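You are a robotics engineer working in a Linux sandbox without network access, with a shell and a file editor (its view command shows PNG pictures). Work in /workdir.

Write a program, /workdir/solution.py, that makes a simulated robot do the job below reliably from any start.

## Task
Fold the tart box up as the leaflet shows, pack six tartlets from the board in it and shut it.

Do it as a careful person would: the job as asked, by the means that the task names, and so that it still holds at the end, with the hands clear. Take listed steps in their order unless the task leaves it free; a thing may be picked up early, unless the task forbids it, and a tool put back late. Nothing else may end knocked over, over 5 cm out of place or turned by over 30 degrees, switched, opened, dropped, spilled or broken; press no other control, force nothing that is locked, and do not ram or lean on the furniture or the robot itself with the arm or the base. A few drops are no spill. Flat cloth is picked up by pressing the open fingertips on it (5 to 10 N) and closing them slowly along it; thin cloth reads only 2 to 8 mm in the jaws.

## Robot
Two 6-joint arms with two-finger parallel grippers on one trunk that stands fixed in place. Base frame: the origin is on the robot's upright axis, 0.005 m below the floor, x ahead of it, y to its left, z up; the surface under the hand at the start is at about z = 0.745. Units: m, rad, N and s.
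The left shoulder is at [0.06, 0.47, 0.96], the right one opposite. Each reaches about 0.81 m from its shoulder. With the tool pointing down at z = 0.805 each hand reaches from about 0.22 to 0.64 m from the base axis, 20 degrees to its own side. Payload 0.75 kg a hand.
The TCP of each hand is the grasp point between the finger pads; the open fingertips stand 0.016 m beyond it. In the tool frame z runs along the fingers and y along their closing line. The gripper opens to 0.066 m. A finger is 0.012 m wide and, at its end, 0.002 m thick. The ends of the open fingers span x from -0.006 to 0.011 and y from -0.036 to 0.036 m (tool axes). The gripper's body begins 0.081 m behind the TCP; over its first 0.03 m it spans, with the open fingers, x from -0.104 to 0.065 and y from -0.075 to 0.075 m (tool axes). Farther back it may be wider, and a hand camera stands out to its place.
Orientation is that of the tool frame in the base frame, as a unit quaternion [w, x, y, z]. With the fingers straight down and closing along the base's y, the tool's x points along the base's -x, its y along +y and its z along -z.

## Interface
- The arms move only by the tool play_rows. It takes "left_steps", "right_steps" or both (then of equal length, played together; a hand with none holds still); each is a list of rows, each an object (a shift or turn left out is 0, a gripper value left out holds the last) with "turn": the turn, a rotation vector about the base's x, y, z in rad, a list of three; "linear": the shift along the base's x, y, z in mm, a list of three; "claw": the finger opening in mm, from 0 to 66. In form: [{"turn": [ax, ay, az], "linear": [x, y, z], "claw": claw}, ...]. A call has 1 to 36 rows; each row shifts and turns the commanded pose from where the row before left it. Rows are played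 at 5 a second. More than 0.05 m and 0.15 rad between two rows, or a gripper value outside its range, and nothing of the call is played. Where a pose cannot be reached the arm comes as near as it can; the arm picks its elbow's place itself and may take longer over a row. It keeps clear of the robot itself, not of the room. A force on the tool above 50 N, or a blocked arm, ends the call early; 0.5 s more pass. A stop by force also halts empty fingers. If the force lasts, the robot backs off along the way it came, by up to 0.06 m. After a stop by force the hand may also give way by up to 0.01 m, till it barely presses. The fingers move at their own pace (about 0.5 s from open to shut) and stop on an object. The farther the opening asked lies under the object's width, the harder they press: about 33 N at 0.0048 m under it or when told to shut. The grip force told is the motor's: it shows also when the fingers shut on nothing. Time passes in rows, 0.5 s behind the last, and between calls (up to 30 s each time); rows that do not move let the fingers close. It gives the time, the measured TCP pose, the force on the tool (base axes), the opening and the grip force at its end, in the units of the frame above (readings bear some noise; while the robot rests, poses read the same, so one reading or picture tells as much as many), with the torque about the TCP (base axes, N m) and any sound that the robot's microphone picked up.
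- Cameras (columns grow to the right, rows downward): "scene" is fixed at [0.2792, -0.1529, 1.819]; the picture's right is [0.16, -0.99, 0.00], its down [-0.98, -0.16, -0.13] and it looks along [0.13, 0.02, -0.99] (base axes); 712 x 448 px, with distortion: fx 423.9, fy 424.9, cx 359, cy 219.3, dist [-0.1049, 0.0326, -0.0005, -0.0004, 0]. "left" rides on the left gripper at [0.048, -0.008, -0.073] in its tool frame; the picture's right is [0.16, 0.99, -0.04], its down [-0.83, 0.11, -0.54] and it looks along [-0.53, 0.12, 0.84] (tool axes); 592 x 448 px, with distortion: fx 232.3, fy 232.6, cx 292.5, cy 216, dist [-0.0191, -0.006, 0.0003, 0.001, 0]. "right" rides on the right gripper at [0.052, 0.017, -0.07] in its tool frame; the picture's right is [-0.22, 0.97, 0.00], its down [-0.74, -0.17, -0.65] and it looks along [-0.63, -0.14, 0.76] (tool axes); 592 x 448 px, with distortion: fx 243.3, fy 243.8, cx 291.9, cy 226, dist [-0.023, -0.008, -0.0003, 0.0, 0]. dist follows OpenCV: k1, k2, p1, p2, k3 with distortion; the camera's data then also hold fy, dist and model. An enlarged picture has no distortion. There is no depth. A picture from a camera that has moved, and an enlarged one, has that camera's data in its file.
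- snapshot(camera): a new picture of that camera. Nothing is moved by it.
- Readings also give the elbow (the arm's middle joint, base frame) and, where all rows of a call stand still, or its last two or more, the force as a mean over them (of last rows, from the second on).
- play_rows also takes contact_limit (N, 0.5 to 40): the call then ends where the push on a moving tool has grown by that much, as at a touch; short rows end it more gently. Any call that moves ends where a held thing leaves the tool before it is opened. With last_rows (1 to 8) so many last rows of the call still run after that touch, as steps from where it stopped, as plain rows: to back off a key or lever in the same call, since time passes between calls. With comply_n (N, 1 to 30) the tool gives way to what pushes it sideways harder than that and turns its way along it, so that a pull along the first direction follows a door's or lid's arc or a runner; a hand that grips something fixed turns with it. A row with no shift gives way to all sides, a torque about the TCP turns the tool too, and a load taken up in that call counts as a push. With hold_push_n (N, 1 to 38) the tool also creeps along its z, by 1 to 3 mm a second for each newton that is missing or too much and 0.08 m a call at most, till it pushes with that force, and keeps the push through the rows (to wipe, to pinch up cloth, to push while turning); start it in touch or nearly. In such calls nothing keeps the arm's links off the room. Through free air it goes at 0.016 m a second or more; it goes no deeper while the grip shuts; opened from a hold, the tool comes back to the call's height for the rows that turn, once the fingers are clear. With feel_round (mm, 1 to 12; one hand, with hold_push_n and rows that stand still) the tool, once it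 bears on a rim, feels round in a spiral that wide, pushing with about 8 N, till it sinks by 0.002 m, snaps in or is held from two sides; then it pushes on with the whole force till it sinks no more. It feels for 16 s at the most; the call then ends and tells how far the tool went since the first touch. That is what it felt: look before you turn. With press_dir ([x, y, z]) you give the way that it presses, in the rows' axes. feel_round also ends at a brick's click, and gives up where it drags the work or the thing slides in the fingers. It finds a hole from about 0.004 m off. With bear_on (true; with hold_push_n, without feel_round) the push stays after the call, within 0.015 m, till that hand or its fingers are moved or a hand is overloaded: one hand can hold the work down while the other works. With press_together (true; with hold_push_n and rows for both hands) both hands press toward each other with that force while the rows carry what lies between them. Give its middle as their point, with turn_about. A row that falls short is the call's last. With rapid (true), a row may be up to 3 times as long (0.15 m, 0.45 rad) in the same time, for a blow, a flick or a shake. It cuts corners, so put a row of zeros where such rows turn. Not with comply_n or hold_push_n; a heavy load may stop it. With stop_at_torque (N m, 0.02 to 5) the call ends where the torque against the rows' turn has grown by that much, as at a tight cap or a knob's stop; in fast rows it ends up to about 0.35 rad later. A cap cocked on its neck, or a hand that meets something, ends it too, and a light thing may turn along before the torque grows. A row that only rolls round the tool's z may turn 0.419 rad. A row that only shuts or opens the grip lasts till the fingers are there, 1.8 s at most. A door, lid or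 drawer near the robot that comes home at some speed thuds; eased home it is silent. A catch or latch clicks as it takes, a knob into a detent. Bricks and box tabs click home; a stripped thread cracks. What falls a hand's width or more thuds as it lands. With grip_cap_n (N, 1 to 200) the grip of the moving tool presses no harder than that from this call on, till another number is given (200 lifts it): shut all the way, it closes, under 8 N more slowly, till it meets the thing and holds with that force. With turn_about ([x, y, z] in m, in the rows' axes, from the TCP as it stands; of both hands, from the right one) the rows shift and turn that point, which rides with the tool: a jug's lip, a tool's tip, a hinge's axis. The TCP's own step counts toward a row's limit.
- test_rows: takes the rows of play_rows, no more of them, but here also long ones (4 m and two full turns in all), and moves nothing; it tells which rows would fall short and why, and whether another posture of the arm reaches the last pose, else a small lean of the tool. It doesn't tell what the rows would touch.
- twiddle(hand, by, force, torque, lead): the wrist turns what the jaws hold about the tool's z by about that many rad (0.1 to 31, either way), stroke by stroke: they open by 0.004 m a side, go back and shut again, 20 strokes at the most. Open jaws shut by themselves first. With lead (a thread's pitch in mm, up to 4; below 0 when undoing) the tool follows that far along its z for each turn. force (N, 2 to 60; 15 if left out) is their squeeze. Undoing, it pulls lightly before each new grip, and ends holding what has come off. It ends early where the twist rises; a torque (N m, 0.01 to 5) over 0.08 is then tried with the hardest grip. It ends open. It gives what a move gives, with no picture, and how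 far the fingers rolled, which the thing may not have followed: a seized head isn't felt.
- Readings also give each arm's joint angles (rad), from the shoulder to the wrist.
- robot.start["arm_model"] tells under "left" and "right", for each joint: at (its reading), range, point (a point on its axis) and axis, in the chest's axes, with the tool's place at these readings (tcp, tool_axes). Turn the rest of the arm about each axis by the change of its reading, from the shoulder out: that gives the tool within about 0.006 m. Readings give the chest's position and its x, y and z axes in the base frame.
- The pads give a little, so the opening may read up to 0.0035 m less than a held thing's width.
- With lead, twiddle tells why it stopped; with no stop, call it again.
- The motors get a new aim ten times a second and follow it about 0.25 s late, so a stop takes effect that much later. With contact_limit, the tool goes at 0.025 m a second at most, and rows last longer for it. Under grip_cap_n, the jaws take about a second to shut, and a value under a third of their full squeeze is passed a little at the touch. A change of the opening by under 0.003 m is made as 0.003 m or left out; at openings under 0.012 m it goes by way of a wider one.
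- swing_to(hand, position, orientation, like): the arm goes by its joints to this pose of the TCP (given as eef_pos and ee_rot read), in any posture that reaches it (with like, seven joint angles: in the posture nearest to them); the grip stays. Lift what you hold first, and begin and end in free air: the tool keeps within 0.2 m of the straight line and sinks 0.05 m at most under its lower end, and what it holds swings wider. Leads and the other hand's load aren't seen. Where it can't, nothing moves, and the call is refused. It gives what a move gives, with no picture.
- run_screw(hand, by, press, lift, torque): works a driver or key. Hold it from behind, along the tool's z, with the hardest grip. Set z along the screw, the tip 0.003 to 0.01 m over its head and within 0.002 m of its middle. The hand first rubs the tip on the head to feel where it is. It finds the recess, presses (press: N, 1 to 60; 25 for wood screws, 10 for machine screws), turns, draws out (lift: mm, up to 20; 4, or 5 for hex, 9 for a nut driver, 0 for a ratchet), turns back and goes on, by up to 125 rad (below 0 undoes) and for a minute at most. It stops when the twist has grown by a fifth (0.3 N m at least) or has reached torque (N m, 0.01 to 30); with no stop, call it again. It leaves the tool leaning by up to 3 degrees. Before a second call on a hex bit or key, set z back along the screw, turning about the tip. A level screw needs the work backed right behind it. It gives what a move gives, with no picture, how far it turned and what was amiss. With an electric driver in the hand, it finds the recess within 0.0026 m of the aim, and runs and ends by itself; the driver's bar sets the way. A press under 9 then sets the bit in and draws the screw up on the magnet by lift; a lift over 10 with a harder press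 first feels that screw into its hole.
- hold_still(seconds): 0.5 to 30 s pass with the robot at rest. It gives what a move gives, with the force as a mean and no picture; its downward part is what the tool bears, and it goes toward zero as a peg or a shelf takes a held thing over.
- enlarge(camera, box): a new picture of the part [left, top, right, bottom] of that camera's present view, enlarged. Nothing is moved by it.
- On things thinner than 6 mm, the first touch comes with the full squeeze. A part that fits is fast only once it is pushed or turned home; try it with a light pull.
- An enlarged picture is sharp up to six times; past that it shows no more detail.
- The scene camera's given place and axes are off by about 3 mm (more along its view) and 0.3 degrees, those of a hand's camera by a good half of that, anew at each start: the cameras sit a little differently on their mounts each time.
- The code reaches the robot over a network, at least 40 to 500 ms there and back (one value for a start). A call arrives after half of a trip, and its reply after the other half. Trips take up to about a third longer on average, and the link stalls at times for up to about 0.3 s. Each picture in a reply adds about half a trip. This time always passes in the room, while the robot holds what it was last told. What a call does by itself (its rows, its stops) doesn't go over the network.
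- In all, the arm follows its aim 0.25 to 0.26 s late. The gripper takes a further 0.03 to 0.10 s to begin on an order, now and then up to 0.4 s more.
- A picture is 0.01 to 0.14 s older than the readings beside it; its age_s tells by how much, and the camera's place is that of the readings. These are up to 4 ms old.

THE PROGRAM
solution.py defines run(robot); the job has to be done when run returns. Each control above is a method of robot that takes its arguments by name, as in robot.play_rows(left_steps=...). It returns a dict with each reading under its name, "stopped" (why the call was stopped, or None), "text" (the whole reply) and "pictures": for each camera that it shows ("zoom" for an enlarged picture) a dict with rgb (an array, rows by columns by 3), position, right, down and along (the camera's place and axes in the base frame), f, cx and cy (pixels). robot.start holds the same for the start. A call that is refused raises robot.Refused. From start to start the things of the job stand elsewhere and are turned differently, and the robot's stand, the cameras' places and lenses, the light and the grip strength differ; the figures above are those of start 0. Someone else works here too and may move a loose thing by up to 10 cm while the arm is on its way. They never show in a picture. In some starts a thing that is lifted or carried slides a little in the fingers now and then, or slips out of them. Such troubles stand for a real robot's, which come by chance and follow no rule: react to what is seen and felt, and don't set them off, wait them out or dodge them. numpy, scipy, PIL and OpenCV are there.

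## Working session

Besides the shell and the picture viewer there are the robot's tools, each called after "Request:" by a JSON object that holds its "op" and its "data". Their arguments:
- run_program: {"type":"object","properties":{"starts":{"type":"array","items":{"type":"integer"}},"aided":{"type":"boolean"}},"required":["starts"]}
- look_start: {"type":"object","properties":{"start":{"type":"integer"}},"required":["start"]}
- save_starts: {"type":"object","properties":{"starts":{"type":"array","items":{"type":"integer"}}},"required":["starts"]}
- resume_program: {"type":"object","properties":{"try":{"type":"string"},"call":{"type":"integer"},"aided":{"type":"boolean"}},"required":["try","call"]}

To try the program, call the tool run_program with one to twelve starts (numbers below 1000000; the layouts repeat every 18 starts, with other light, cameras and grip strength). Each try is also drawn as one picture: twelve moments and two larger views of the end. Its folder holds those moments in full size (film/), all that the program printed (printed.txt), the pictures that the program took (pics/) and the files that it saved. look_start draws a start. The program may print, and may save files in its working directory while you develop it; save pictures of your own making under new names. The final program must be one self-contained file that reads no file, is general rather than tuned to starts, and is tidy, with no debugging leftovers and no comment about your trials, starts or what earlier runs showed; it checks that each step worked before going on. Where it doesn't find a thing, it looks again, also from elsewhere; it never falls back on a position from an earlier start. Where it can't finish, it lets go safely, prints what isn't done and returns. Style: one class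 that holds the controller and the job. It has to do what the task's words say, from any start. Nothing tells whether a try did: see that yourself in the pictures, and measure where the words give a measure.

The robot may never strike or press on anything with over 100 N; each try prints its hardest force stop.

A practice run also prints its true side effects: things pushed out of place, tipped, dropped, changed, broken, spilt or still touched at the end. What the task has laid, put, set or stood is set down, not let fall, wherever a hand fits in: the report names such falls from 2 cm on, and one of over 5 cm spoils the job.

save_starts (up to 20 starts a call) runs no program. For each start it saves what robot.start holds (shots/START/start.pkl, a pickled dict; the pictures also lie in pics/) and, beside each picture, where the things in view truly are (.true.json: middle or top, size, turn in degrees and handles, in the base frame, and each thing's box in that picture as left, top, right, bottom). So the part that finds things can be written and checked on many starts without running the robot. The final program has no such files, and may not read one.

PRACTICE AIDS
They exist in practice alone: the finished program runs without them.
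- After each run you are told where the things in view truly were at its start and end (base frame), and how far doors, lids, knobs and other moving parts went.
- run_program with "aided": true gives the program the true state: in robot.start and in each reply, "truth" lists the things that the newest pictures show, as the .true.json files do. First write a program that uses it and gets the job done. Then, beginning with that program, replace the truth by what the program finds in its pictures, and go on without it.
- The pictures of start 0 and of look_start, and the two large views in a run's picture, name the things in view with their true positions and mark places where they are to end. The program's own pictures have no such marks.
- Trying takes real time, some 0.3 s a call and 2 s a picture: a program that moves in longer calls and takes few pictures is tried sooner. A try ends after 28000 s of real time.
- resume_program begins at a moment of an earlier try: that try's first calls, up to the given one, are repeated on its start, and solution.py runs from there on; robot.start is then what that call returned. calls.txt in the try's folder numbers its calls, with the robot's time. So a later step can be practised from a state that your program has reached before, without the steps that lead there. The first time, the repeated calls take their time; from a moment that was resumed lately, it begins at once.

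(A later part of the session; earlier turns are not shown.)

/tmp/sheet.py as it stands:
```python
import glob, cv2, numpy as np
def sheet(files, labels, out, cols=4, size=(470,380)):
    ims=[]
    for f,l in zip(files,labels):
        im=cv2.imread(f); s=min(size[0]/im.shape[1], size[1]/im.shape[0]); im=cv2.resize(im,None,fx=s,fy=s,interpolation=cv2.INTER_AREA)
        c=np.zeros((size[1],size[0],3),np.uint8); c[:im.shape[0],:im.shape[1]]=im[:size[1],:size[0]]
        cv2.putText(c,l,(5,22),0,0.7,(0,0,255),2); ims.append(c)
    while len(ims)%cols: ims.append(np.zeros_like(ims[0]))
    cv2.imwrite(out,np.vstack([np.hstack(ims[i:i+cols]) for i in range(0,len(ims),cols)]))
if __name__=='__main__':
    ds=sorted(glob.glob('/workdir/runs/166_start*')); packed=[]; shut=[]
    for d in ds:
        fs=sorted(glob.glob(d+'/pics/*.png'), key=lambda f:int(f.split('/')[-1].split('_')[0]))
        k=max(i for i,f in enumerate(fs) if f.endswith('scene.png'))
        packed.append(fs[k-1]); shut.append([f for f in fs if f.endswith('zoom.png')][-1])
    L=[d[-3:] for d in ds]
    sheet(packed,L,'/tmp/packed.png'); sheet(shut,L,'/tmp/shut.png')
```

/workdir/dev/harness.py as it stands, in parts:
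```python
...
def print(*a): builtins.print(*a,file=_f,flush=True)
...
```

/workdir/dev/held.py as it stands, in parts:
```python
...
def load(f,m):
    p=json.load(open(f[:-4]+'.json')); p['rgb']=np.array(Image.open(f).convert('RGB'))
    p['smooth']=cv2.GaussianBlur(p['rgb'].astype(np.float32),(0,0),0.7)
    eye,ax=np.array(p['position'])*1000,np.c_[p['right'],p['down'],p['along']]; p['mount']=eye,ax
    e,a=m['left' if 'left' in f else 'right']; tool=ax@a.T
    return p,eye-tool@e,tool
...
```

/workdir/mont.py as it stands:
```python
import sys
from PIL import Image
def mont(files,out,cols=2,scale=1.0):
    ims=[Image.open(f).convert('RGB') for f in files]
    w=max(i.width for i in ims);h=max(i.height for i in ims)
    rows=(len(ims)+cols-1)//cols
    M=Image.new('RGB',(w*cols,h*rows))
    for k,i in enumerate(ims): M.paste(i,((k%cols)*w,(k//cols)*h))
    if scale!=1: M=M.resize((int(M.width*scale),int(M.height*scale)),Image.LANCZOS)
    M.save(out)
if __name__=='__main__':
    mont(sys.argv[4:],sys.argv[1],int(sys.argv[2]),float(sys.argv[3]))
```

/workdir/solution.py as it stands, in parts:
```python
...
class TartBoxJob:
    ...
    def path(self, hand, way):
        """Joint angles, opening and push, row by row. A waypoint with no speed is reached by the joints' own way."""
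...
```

View /tmp/packed.png

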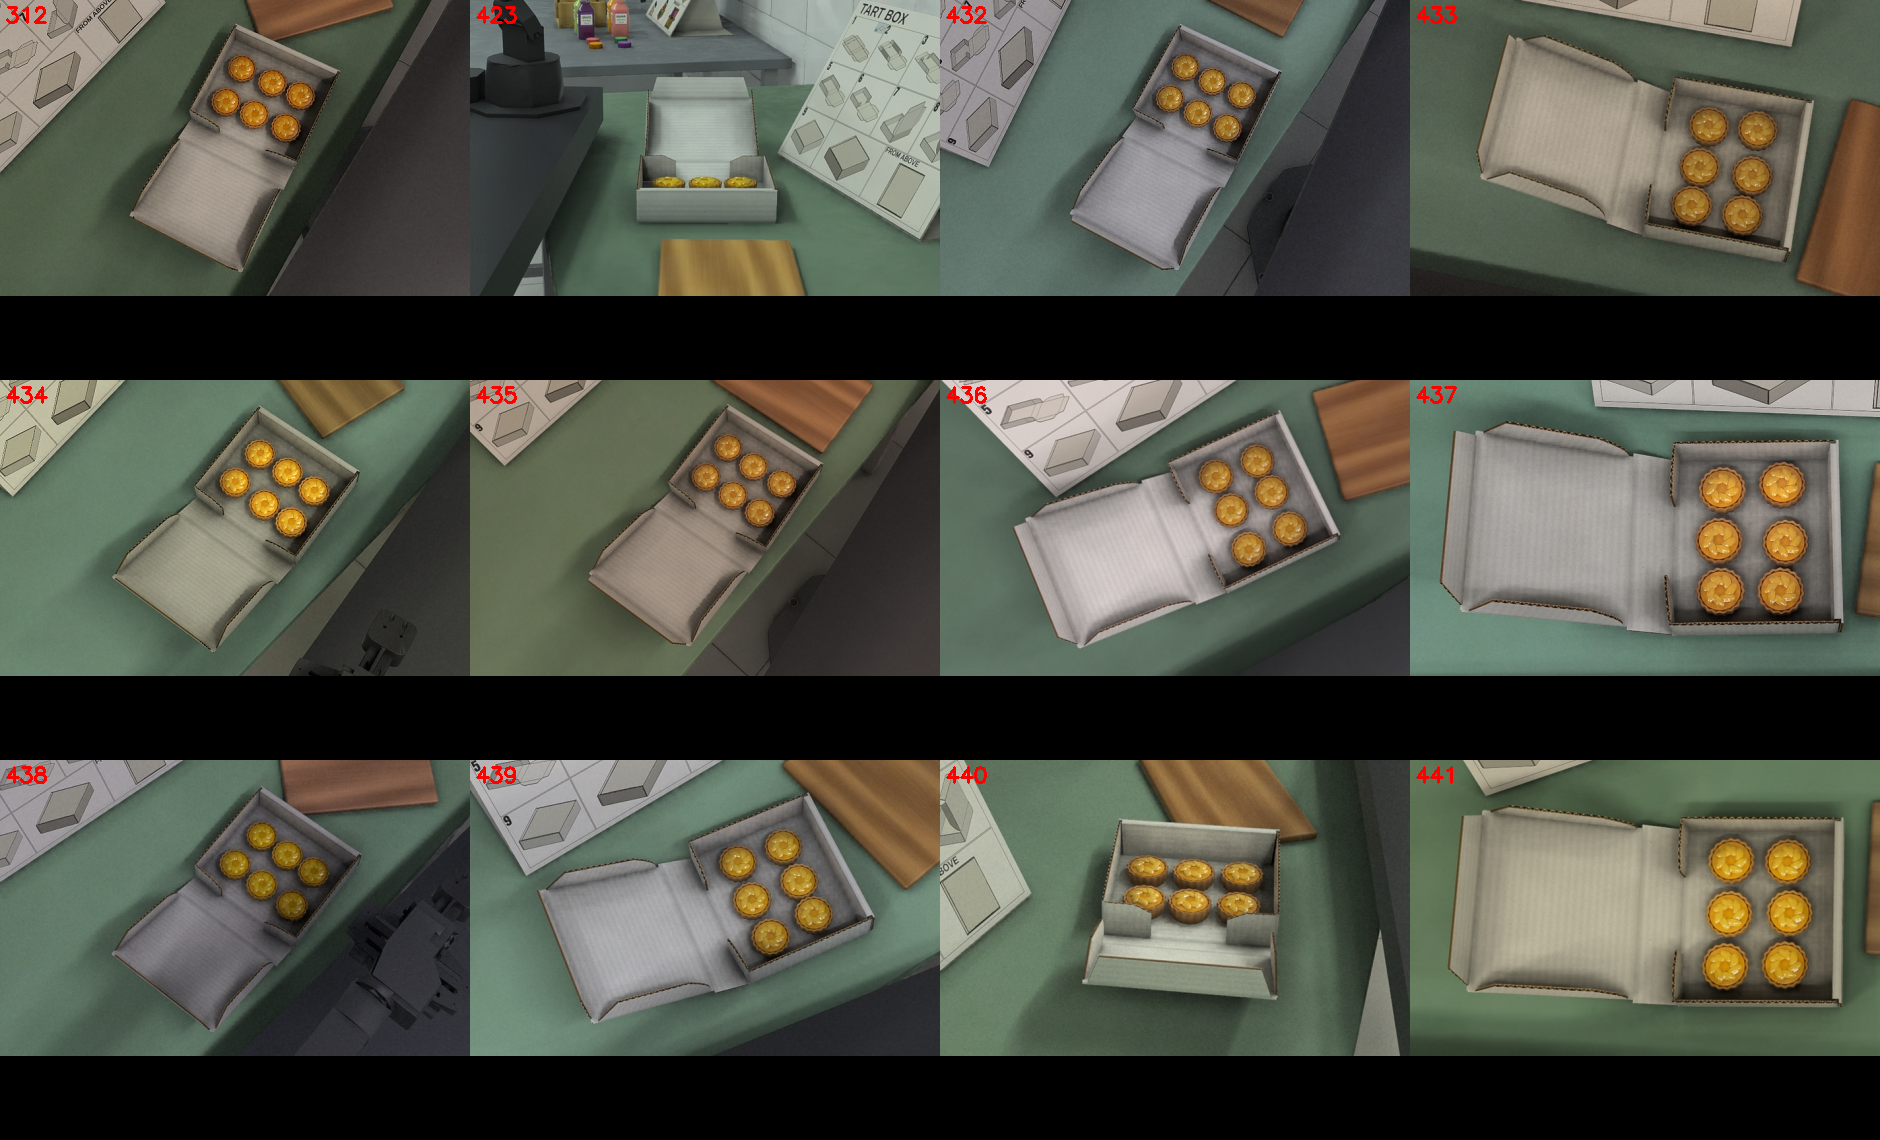

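View /tmp/shut.png

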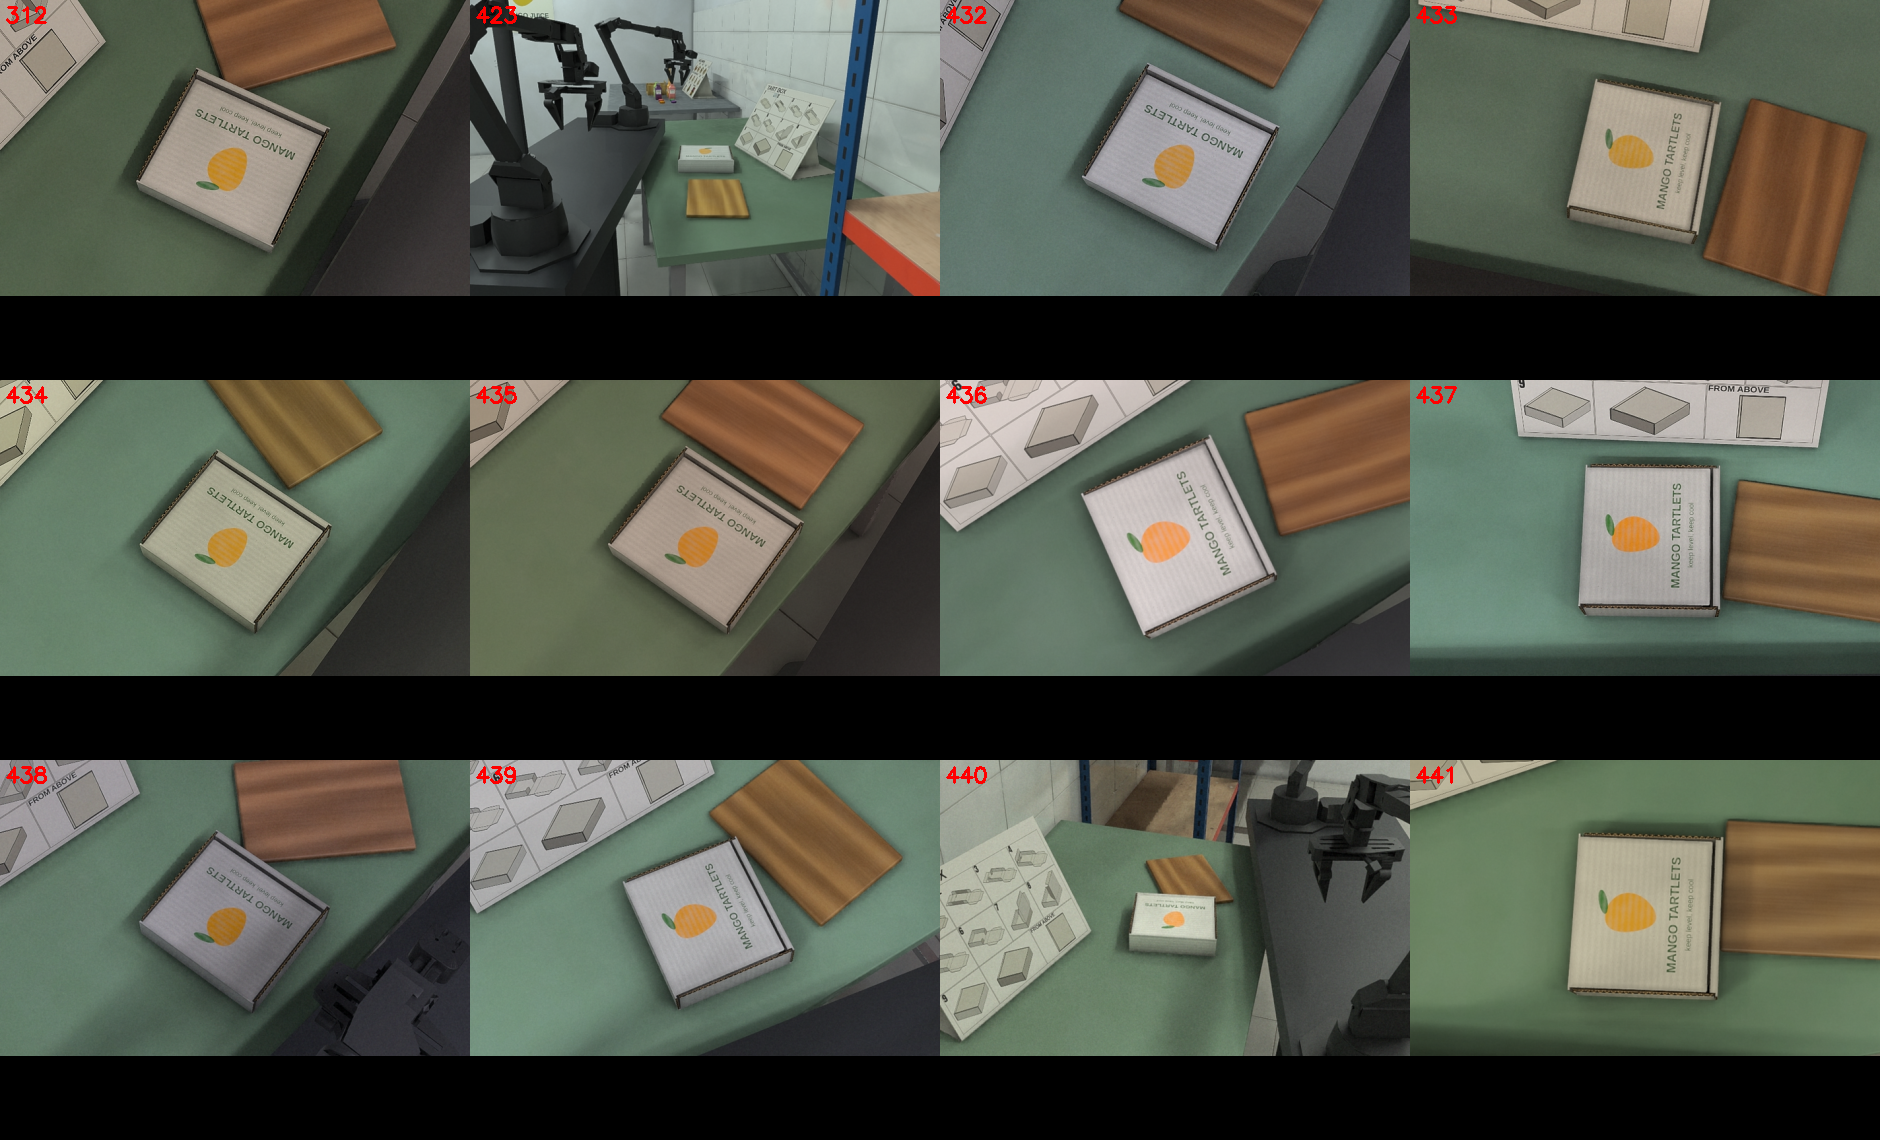

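```bash
cd /workdir && python3 mont.py /tmp/m.png 3 0.8 runs/166_start*/film/11_*.png
echo "--- tidy check"; grep -n "open(\|pickle\|truth\|DEV\|TODO\|imwrite\|time\.sleep" solution.py; grep -n "print(" solution.py; grep -n "^import\|^from\|^class" solution.py; grep -n -i "#.*\(start [0-9]\|trial\|batch\|run [0-9]\|earlier\)" solution.py
python3 - <<'EOF'
import glob, json, sys
sys.path.insert(0,'/tmp')
import cv2, numpy as np
exec(open('/tmp/sheet.py').read().split("if __name__")[0])
files=[];labels=[]
for s in (312,434,437,441):
    d=f'/workdir/runs/166_start{s}'
    fs=sorted(glob.glob(d+'/pics/*.png'), key=lambda f:int(f.split('/')[-1].split('_')[0]))
    groups=[];cur=[]
    for f in fs[40:]:
        if f.endswith(('left.png','right.png')): cur.append(f)
        else:
            if cur: groups.append(cur)
            cur=[]
    for g in groups:
        if len(g)>=2:
            print(s,[(f.split('/')[-1][:-4],round(json.load(open(f[:-4]+'.json'))['position'][2]*1000)) for f in g])
EOF
```

```text
--- tidy check
679:                    print(f"The {hand} hand is held up: {trouble}")
943:                print(f"Trouble folding the {unfolded[0]}: {trouble}")
1604:            print("A tartlet slipped out of the fingers.")
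1796:                print(f"Trouble {what}: {trouble}")
1810:                print("Not done:", ", ".join(what for what, _ in steps[number:]))
1812:        print("The box is folded, packed and shut.")
2:import re
4:import cv2
5:import numpy as np
6:from scipy.spatial.transform import Rotation
295:class Trouble(Exception):
395:class TartBoxJob:
312 [('445_left', 884), ('447_left', 851)]
312 [('469_left', 895), ('473_left', 864), ('478_left', 869), ('480_left', 885), ('482_left', 862), ('484_left', 882)]
312 [('498_right', 882), ('500_right', 848), ('509_right', 881), ('511_right', 902)]
312 [('521_right', 881), ('523_right', 848), ('531_right', 852), ('533_right', 874)]
312 [('548_left', 901), ('552_left', 868), ('562_left', 873), ('564_left', 894)]
312 [('580_right', 880), ('584_right', 846), ('592_right', 852), ('594_right', 871)]
312 [('606_left', 883), ('608_left', 854)]
312 [('624_right', 881), ('626_right', 847), ('631_right', 852), ('633_right', 873), ('635_right', 854), ('637_right', 874)]
312 [('653_left', 886), ('655_left', 854), ('665_left', 856), ('667_left', 876)]
312 [('681_right', 871), ('683_right', 836)]
312 [('704_left', 886), ('707_left', 854)]
434 [('427_right', 908), ('429_right', 870)]
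434 [('448_right', 905), ('450_right', 870), ('455_right', 868), ('457_right', 887)]
434 [('469_right', 897), ('471_right', 862)]
434 [('491_right', 904), ('493_right', 869), ('504_right', 867), ('506_right', 890)]
434 [('517_right', 904), ('519_right', 870)]
434 [('540_right', 907), ('542_right', 870), ('552_right', 881), ('554_right', 903)]
434 [('563_right', 904), ('565_right', 869), ('572_right', 873), ('574_right', 894)]
437 [('432_right', 868), ('435_right', 837)]
437 [('451_right', 885), ('453_right', 852), ('464_right', 863), ('466_right', 880)]
437 [('477_right', 886), ('479_right', 842)]
437 [('501_right', 897), ('503_right', 863), ('511_right', 867), ('513_right', 887)]
437 [('526_right', 884), ('528_right', 852), ('532_right', 855), ('534_right', 877), ('536_right', 847), ('538_right', 866)]
437 [('550_right', 887), ('552_right', 853)]
437 [('569_right', 885), ('571_right', 851)]
441 [('523_left', 902), ('525_left', 865), ('535_left', 863), ('537_left', 886)]
441 [('547_left', 905), ('549_left', 870), ('558_left', 875), ('560_left', 892)]
441 [('570_left', 902), ('572_left', 870)]
441 [('597_left', 894), ('599_left', 859)]
441 [('621_right', 909), ('623_right', 874)]
441 [('641_left', 902), ('643_left', 866)]
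441 [('659_left', 917), ('661_left', 880)]
441 [('682_right', 904), ('684_right', 869)]
441 [('703_left', 900), ('705_left', 867)]
```

View /tmp/m.png

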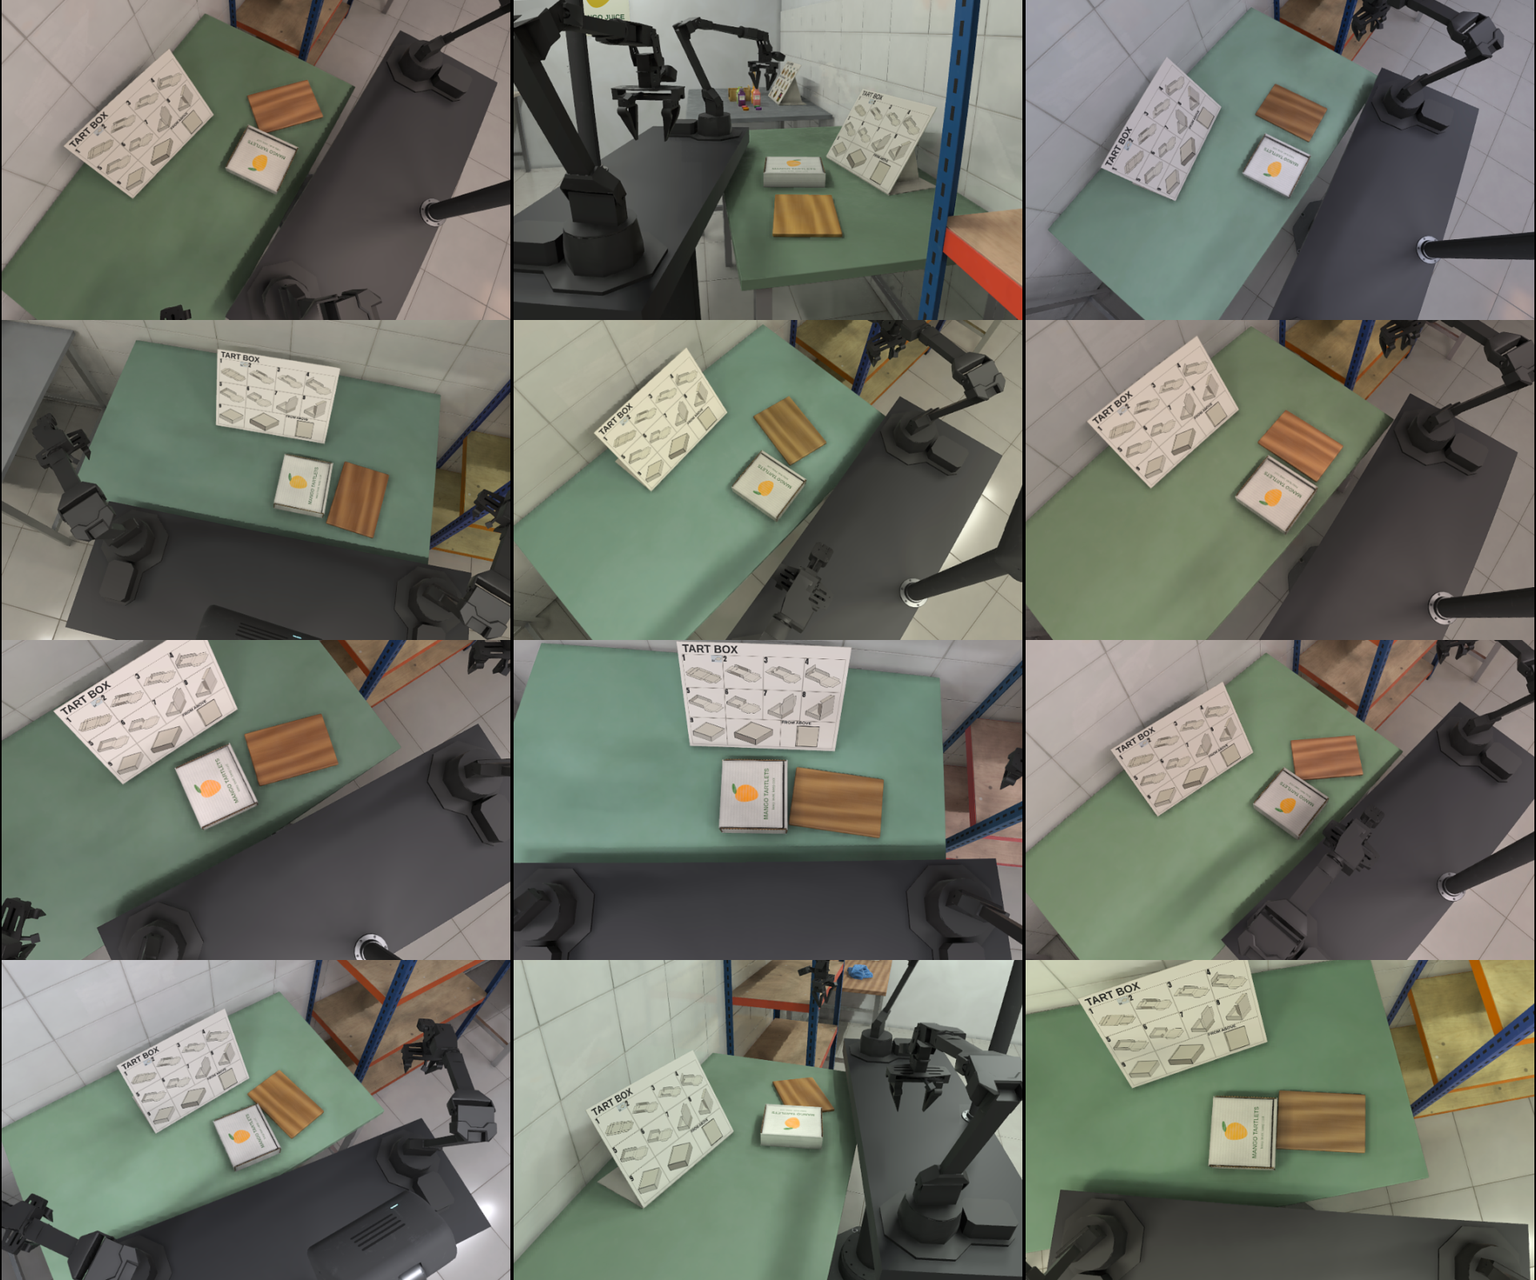

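```bash
cd /workdir && python3 - <<'EOF'
import glob
exec(open('/tmp/sheet.py').read().split("if __name__")[0])
sel={312:['484_left','511_right','533_right','564_left','594_right','637_right','667_left'],434:['457_right','506_right','554_right','574_right'],437:['466_right','513_right','538_right'],441:['537_left','560_left']}
F=[f'/workdir/runs/166_start{s}/pics/{n}.png' for s in sel for n in sel[s]]; L=[f'{s} {n}' for s in sel for n in sel[s]]
sheet(F,L,'/tmp/m.png',4,(420,318))
EOF
head -12 solution.py; tail -4 solution.py; cmp solution.py runs/166_start441/solution.py && echo same-as-run
```

```text
"""Fold the tart box, pack six tartlets in it and shut it."""
import re

import cv2
import numpy as np
from scipy.spatial.transform import Rotation


def vec(*values):
    return np.array(values, float)




def run(robot):
    TartBoxJob(robot).run()
same-as-run
```

View /tmp/m.png

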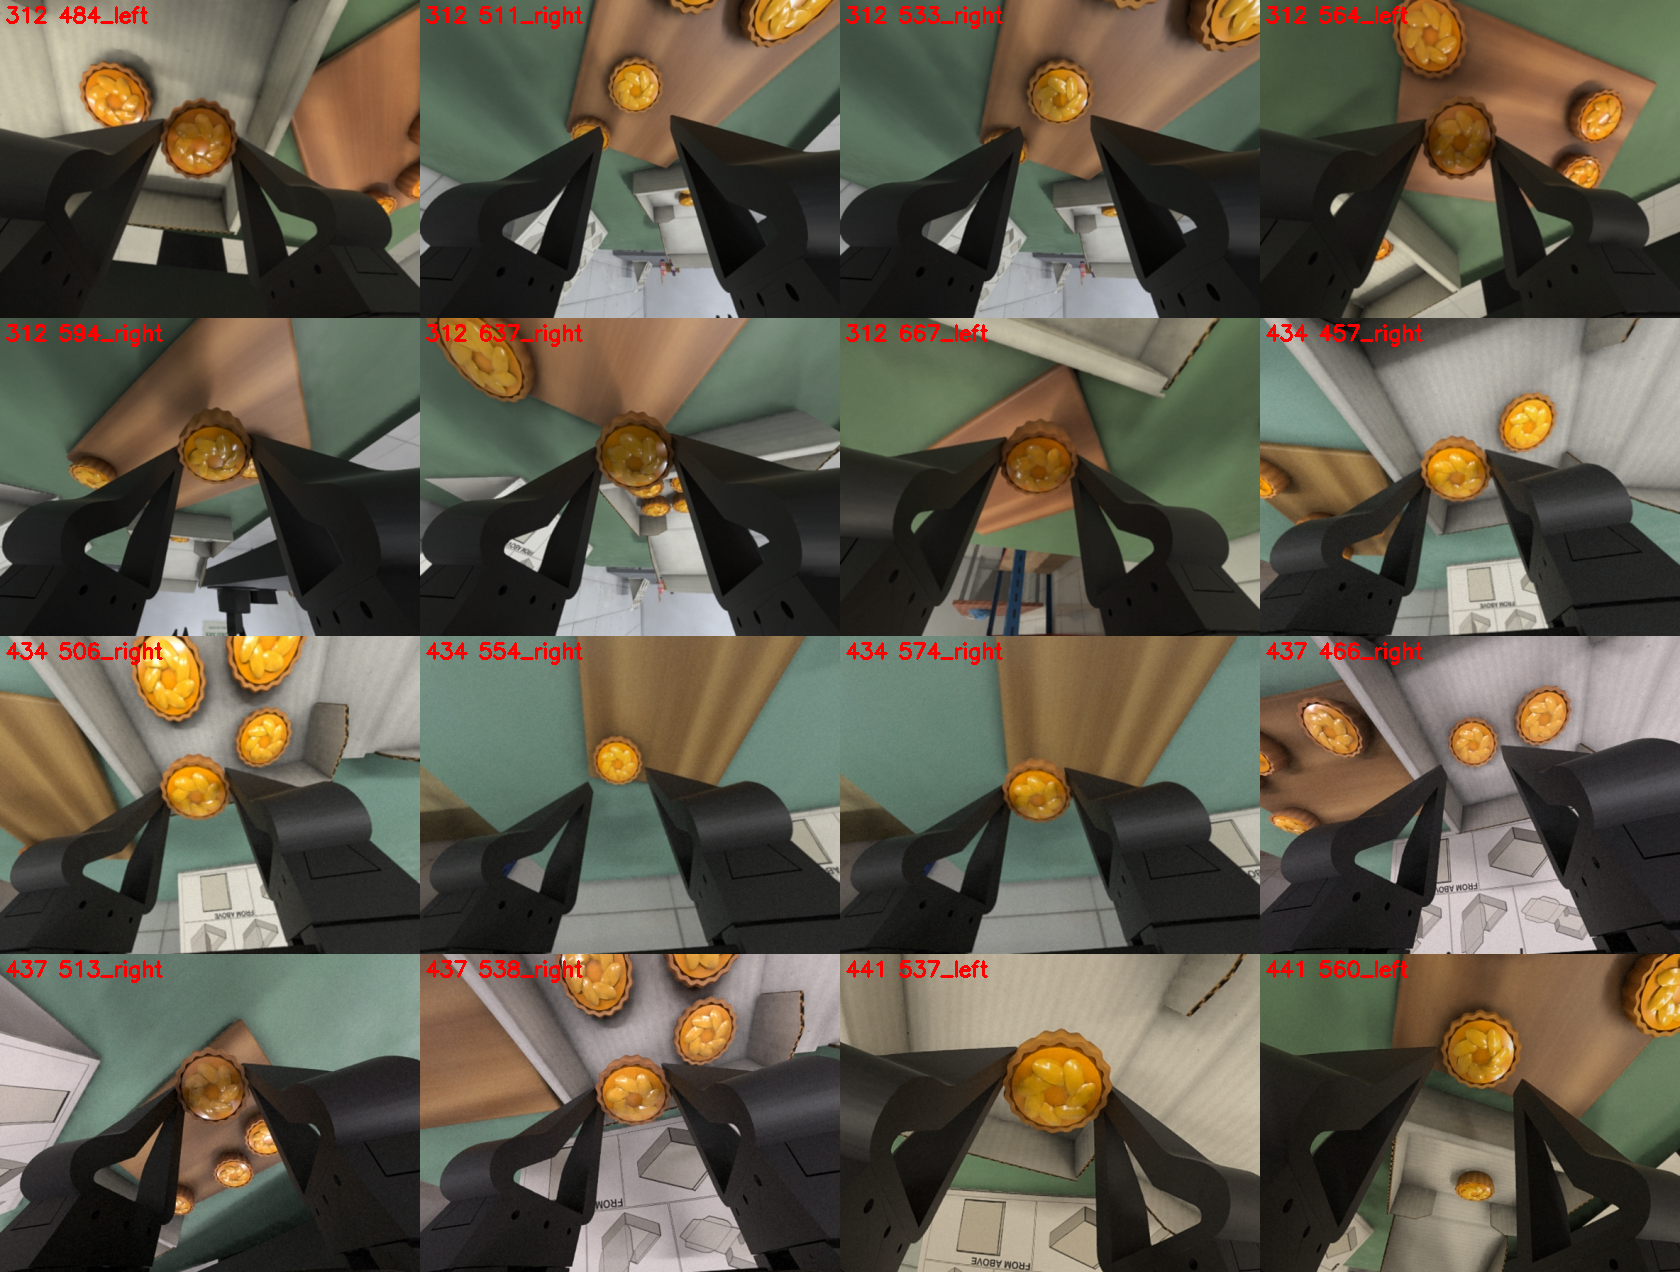

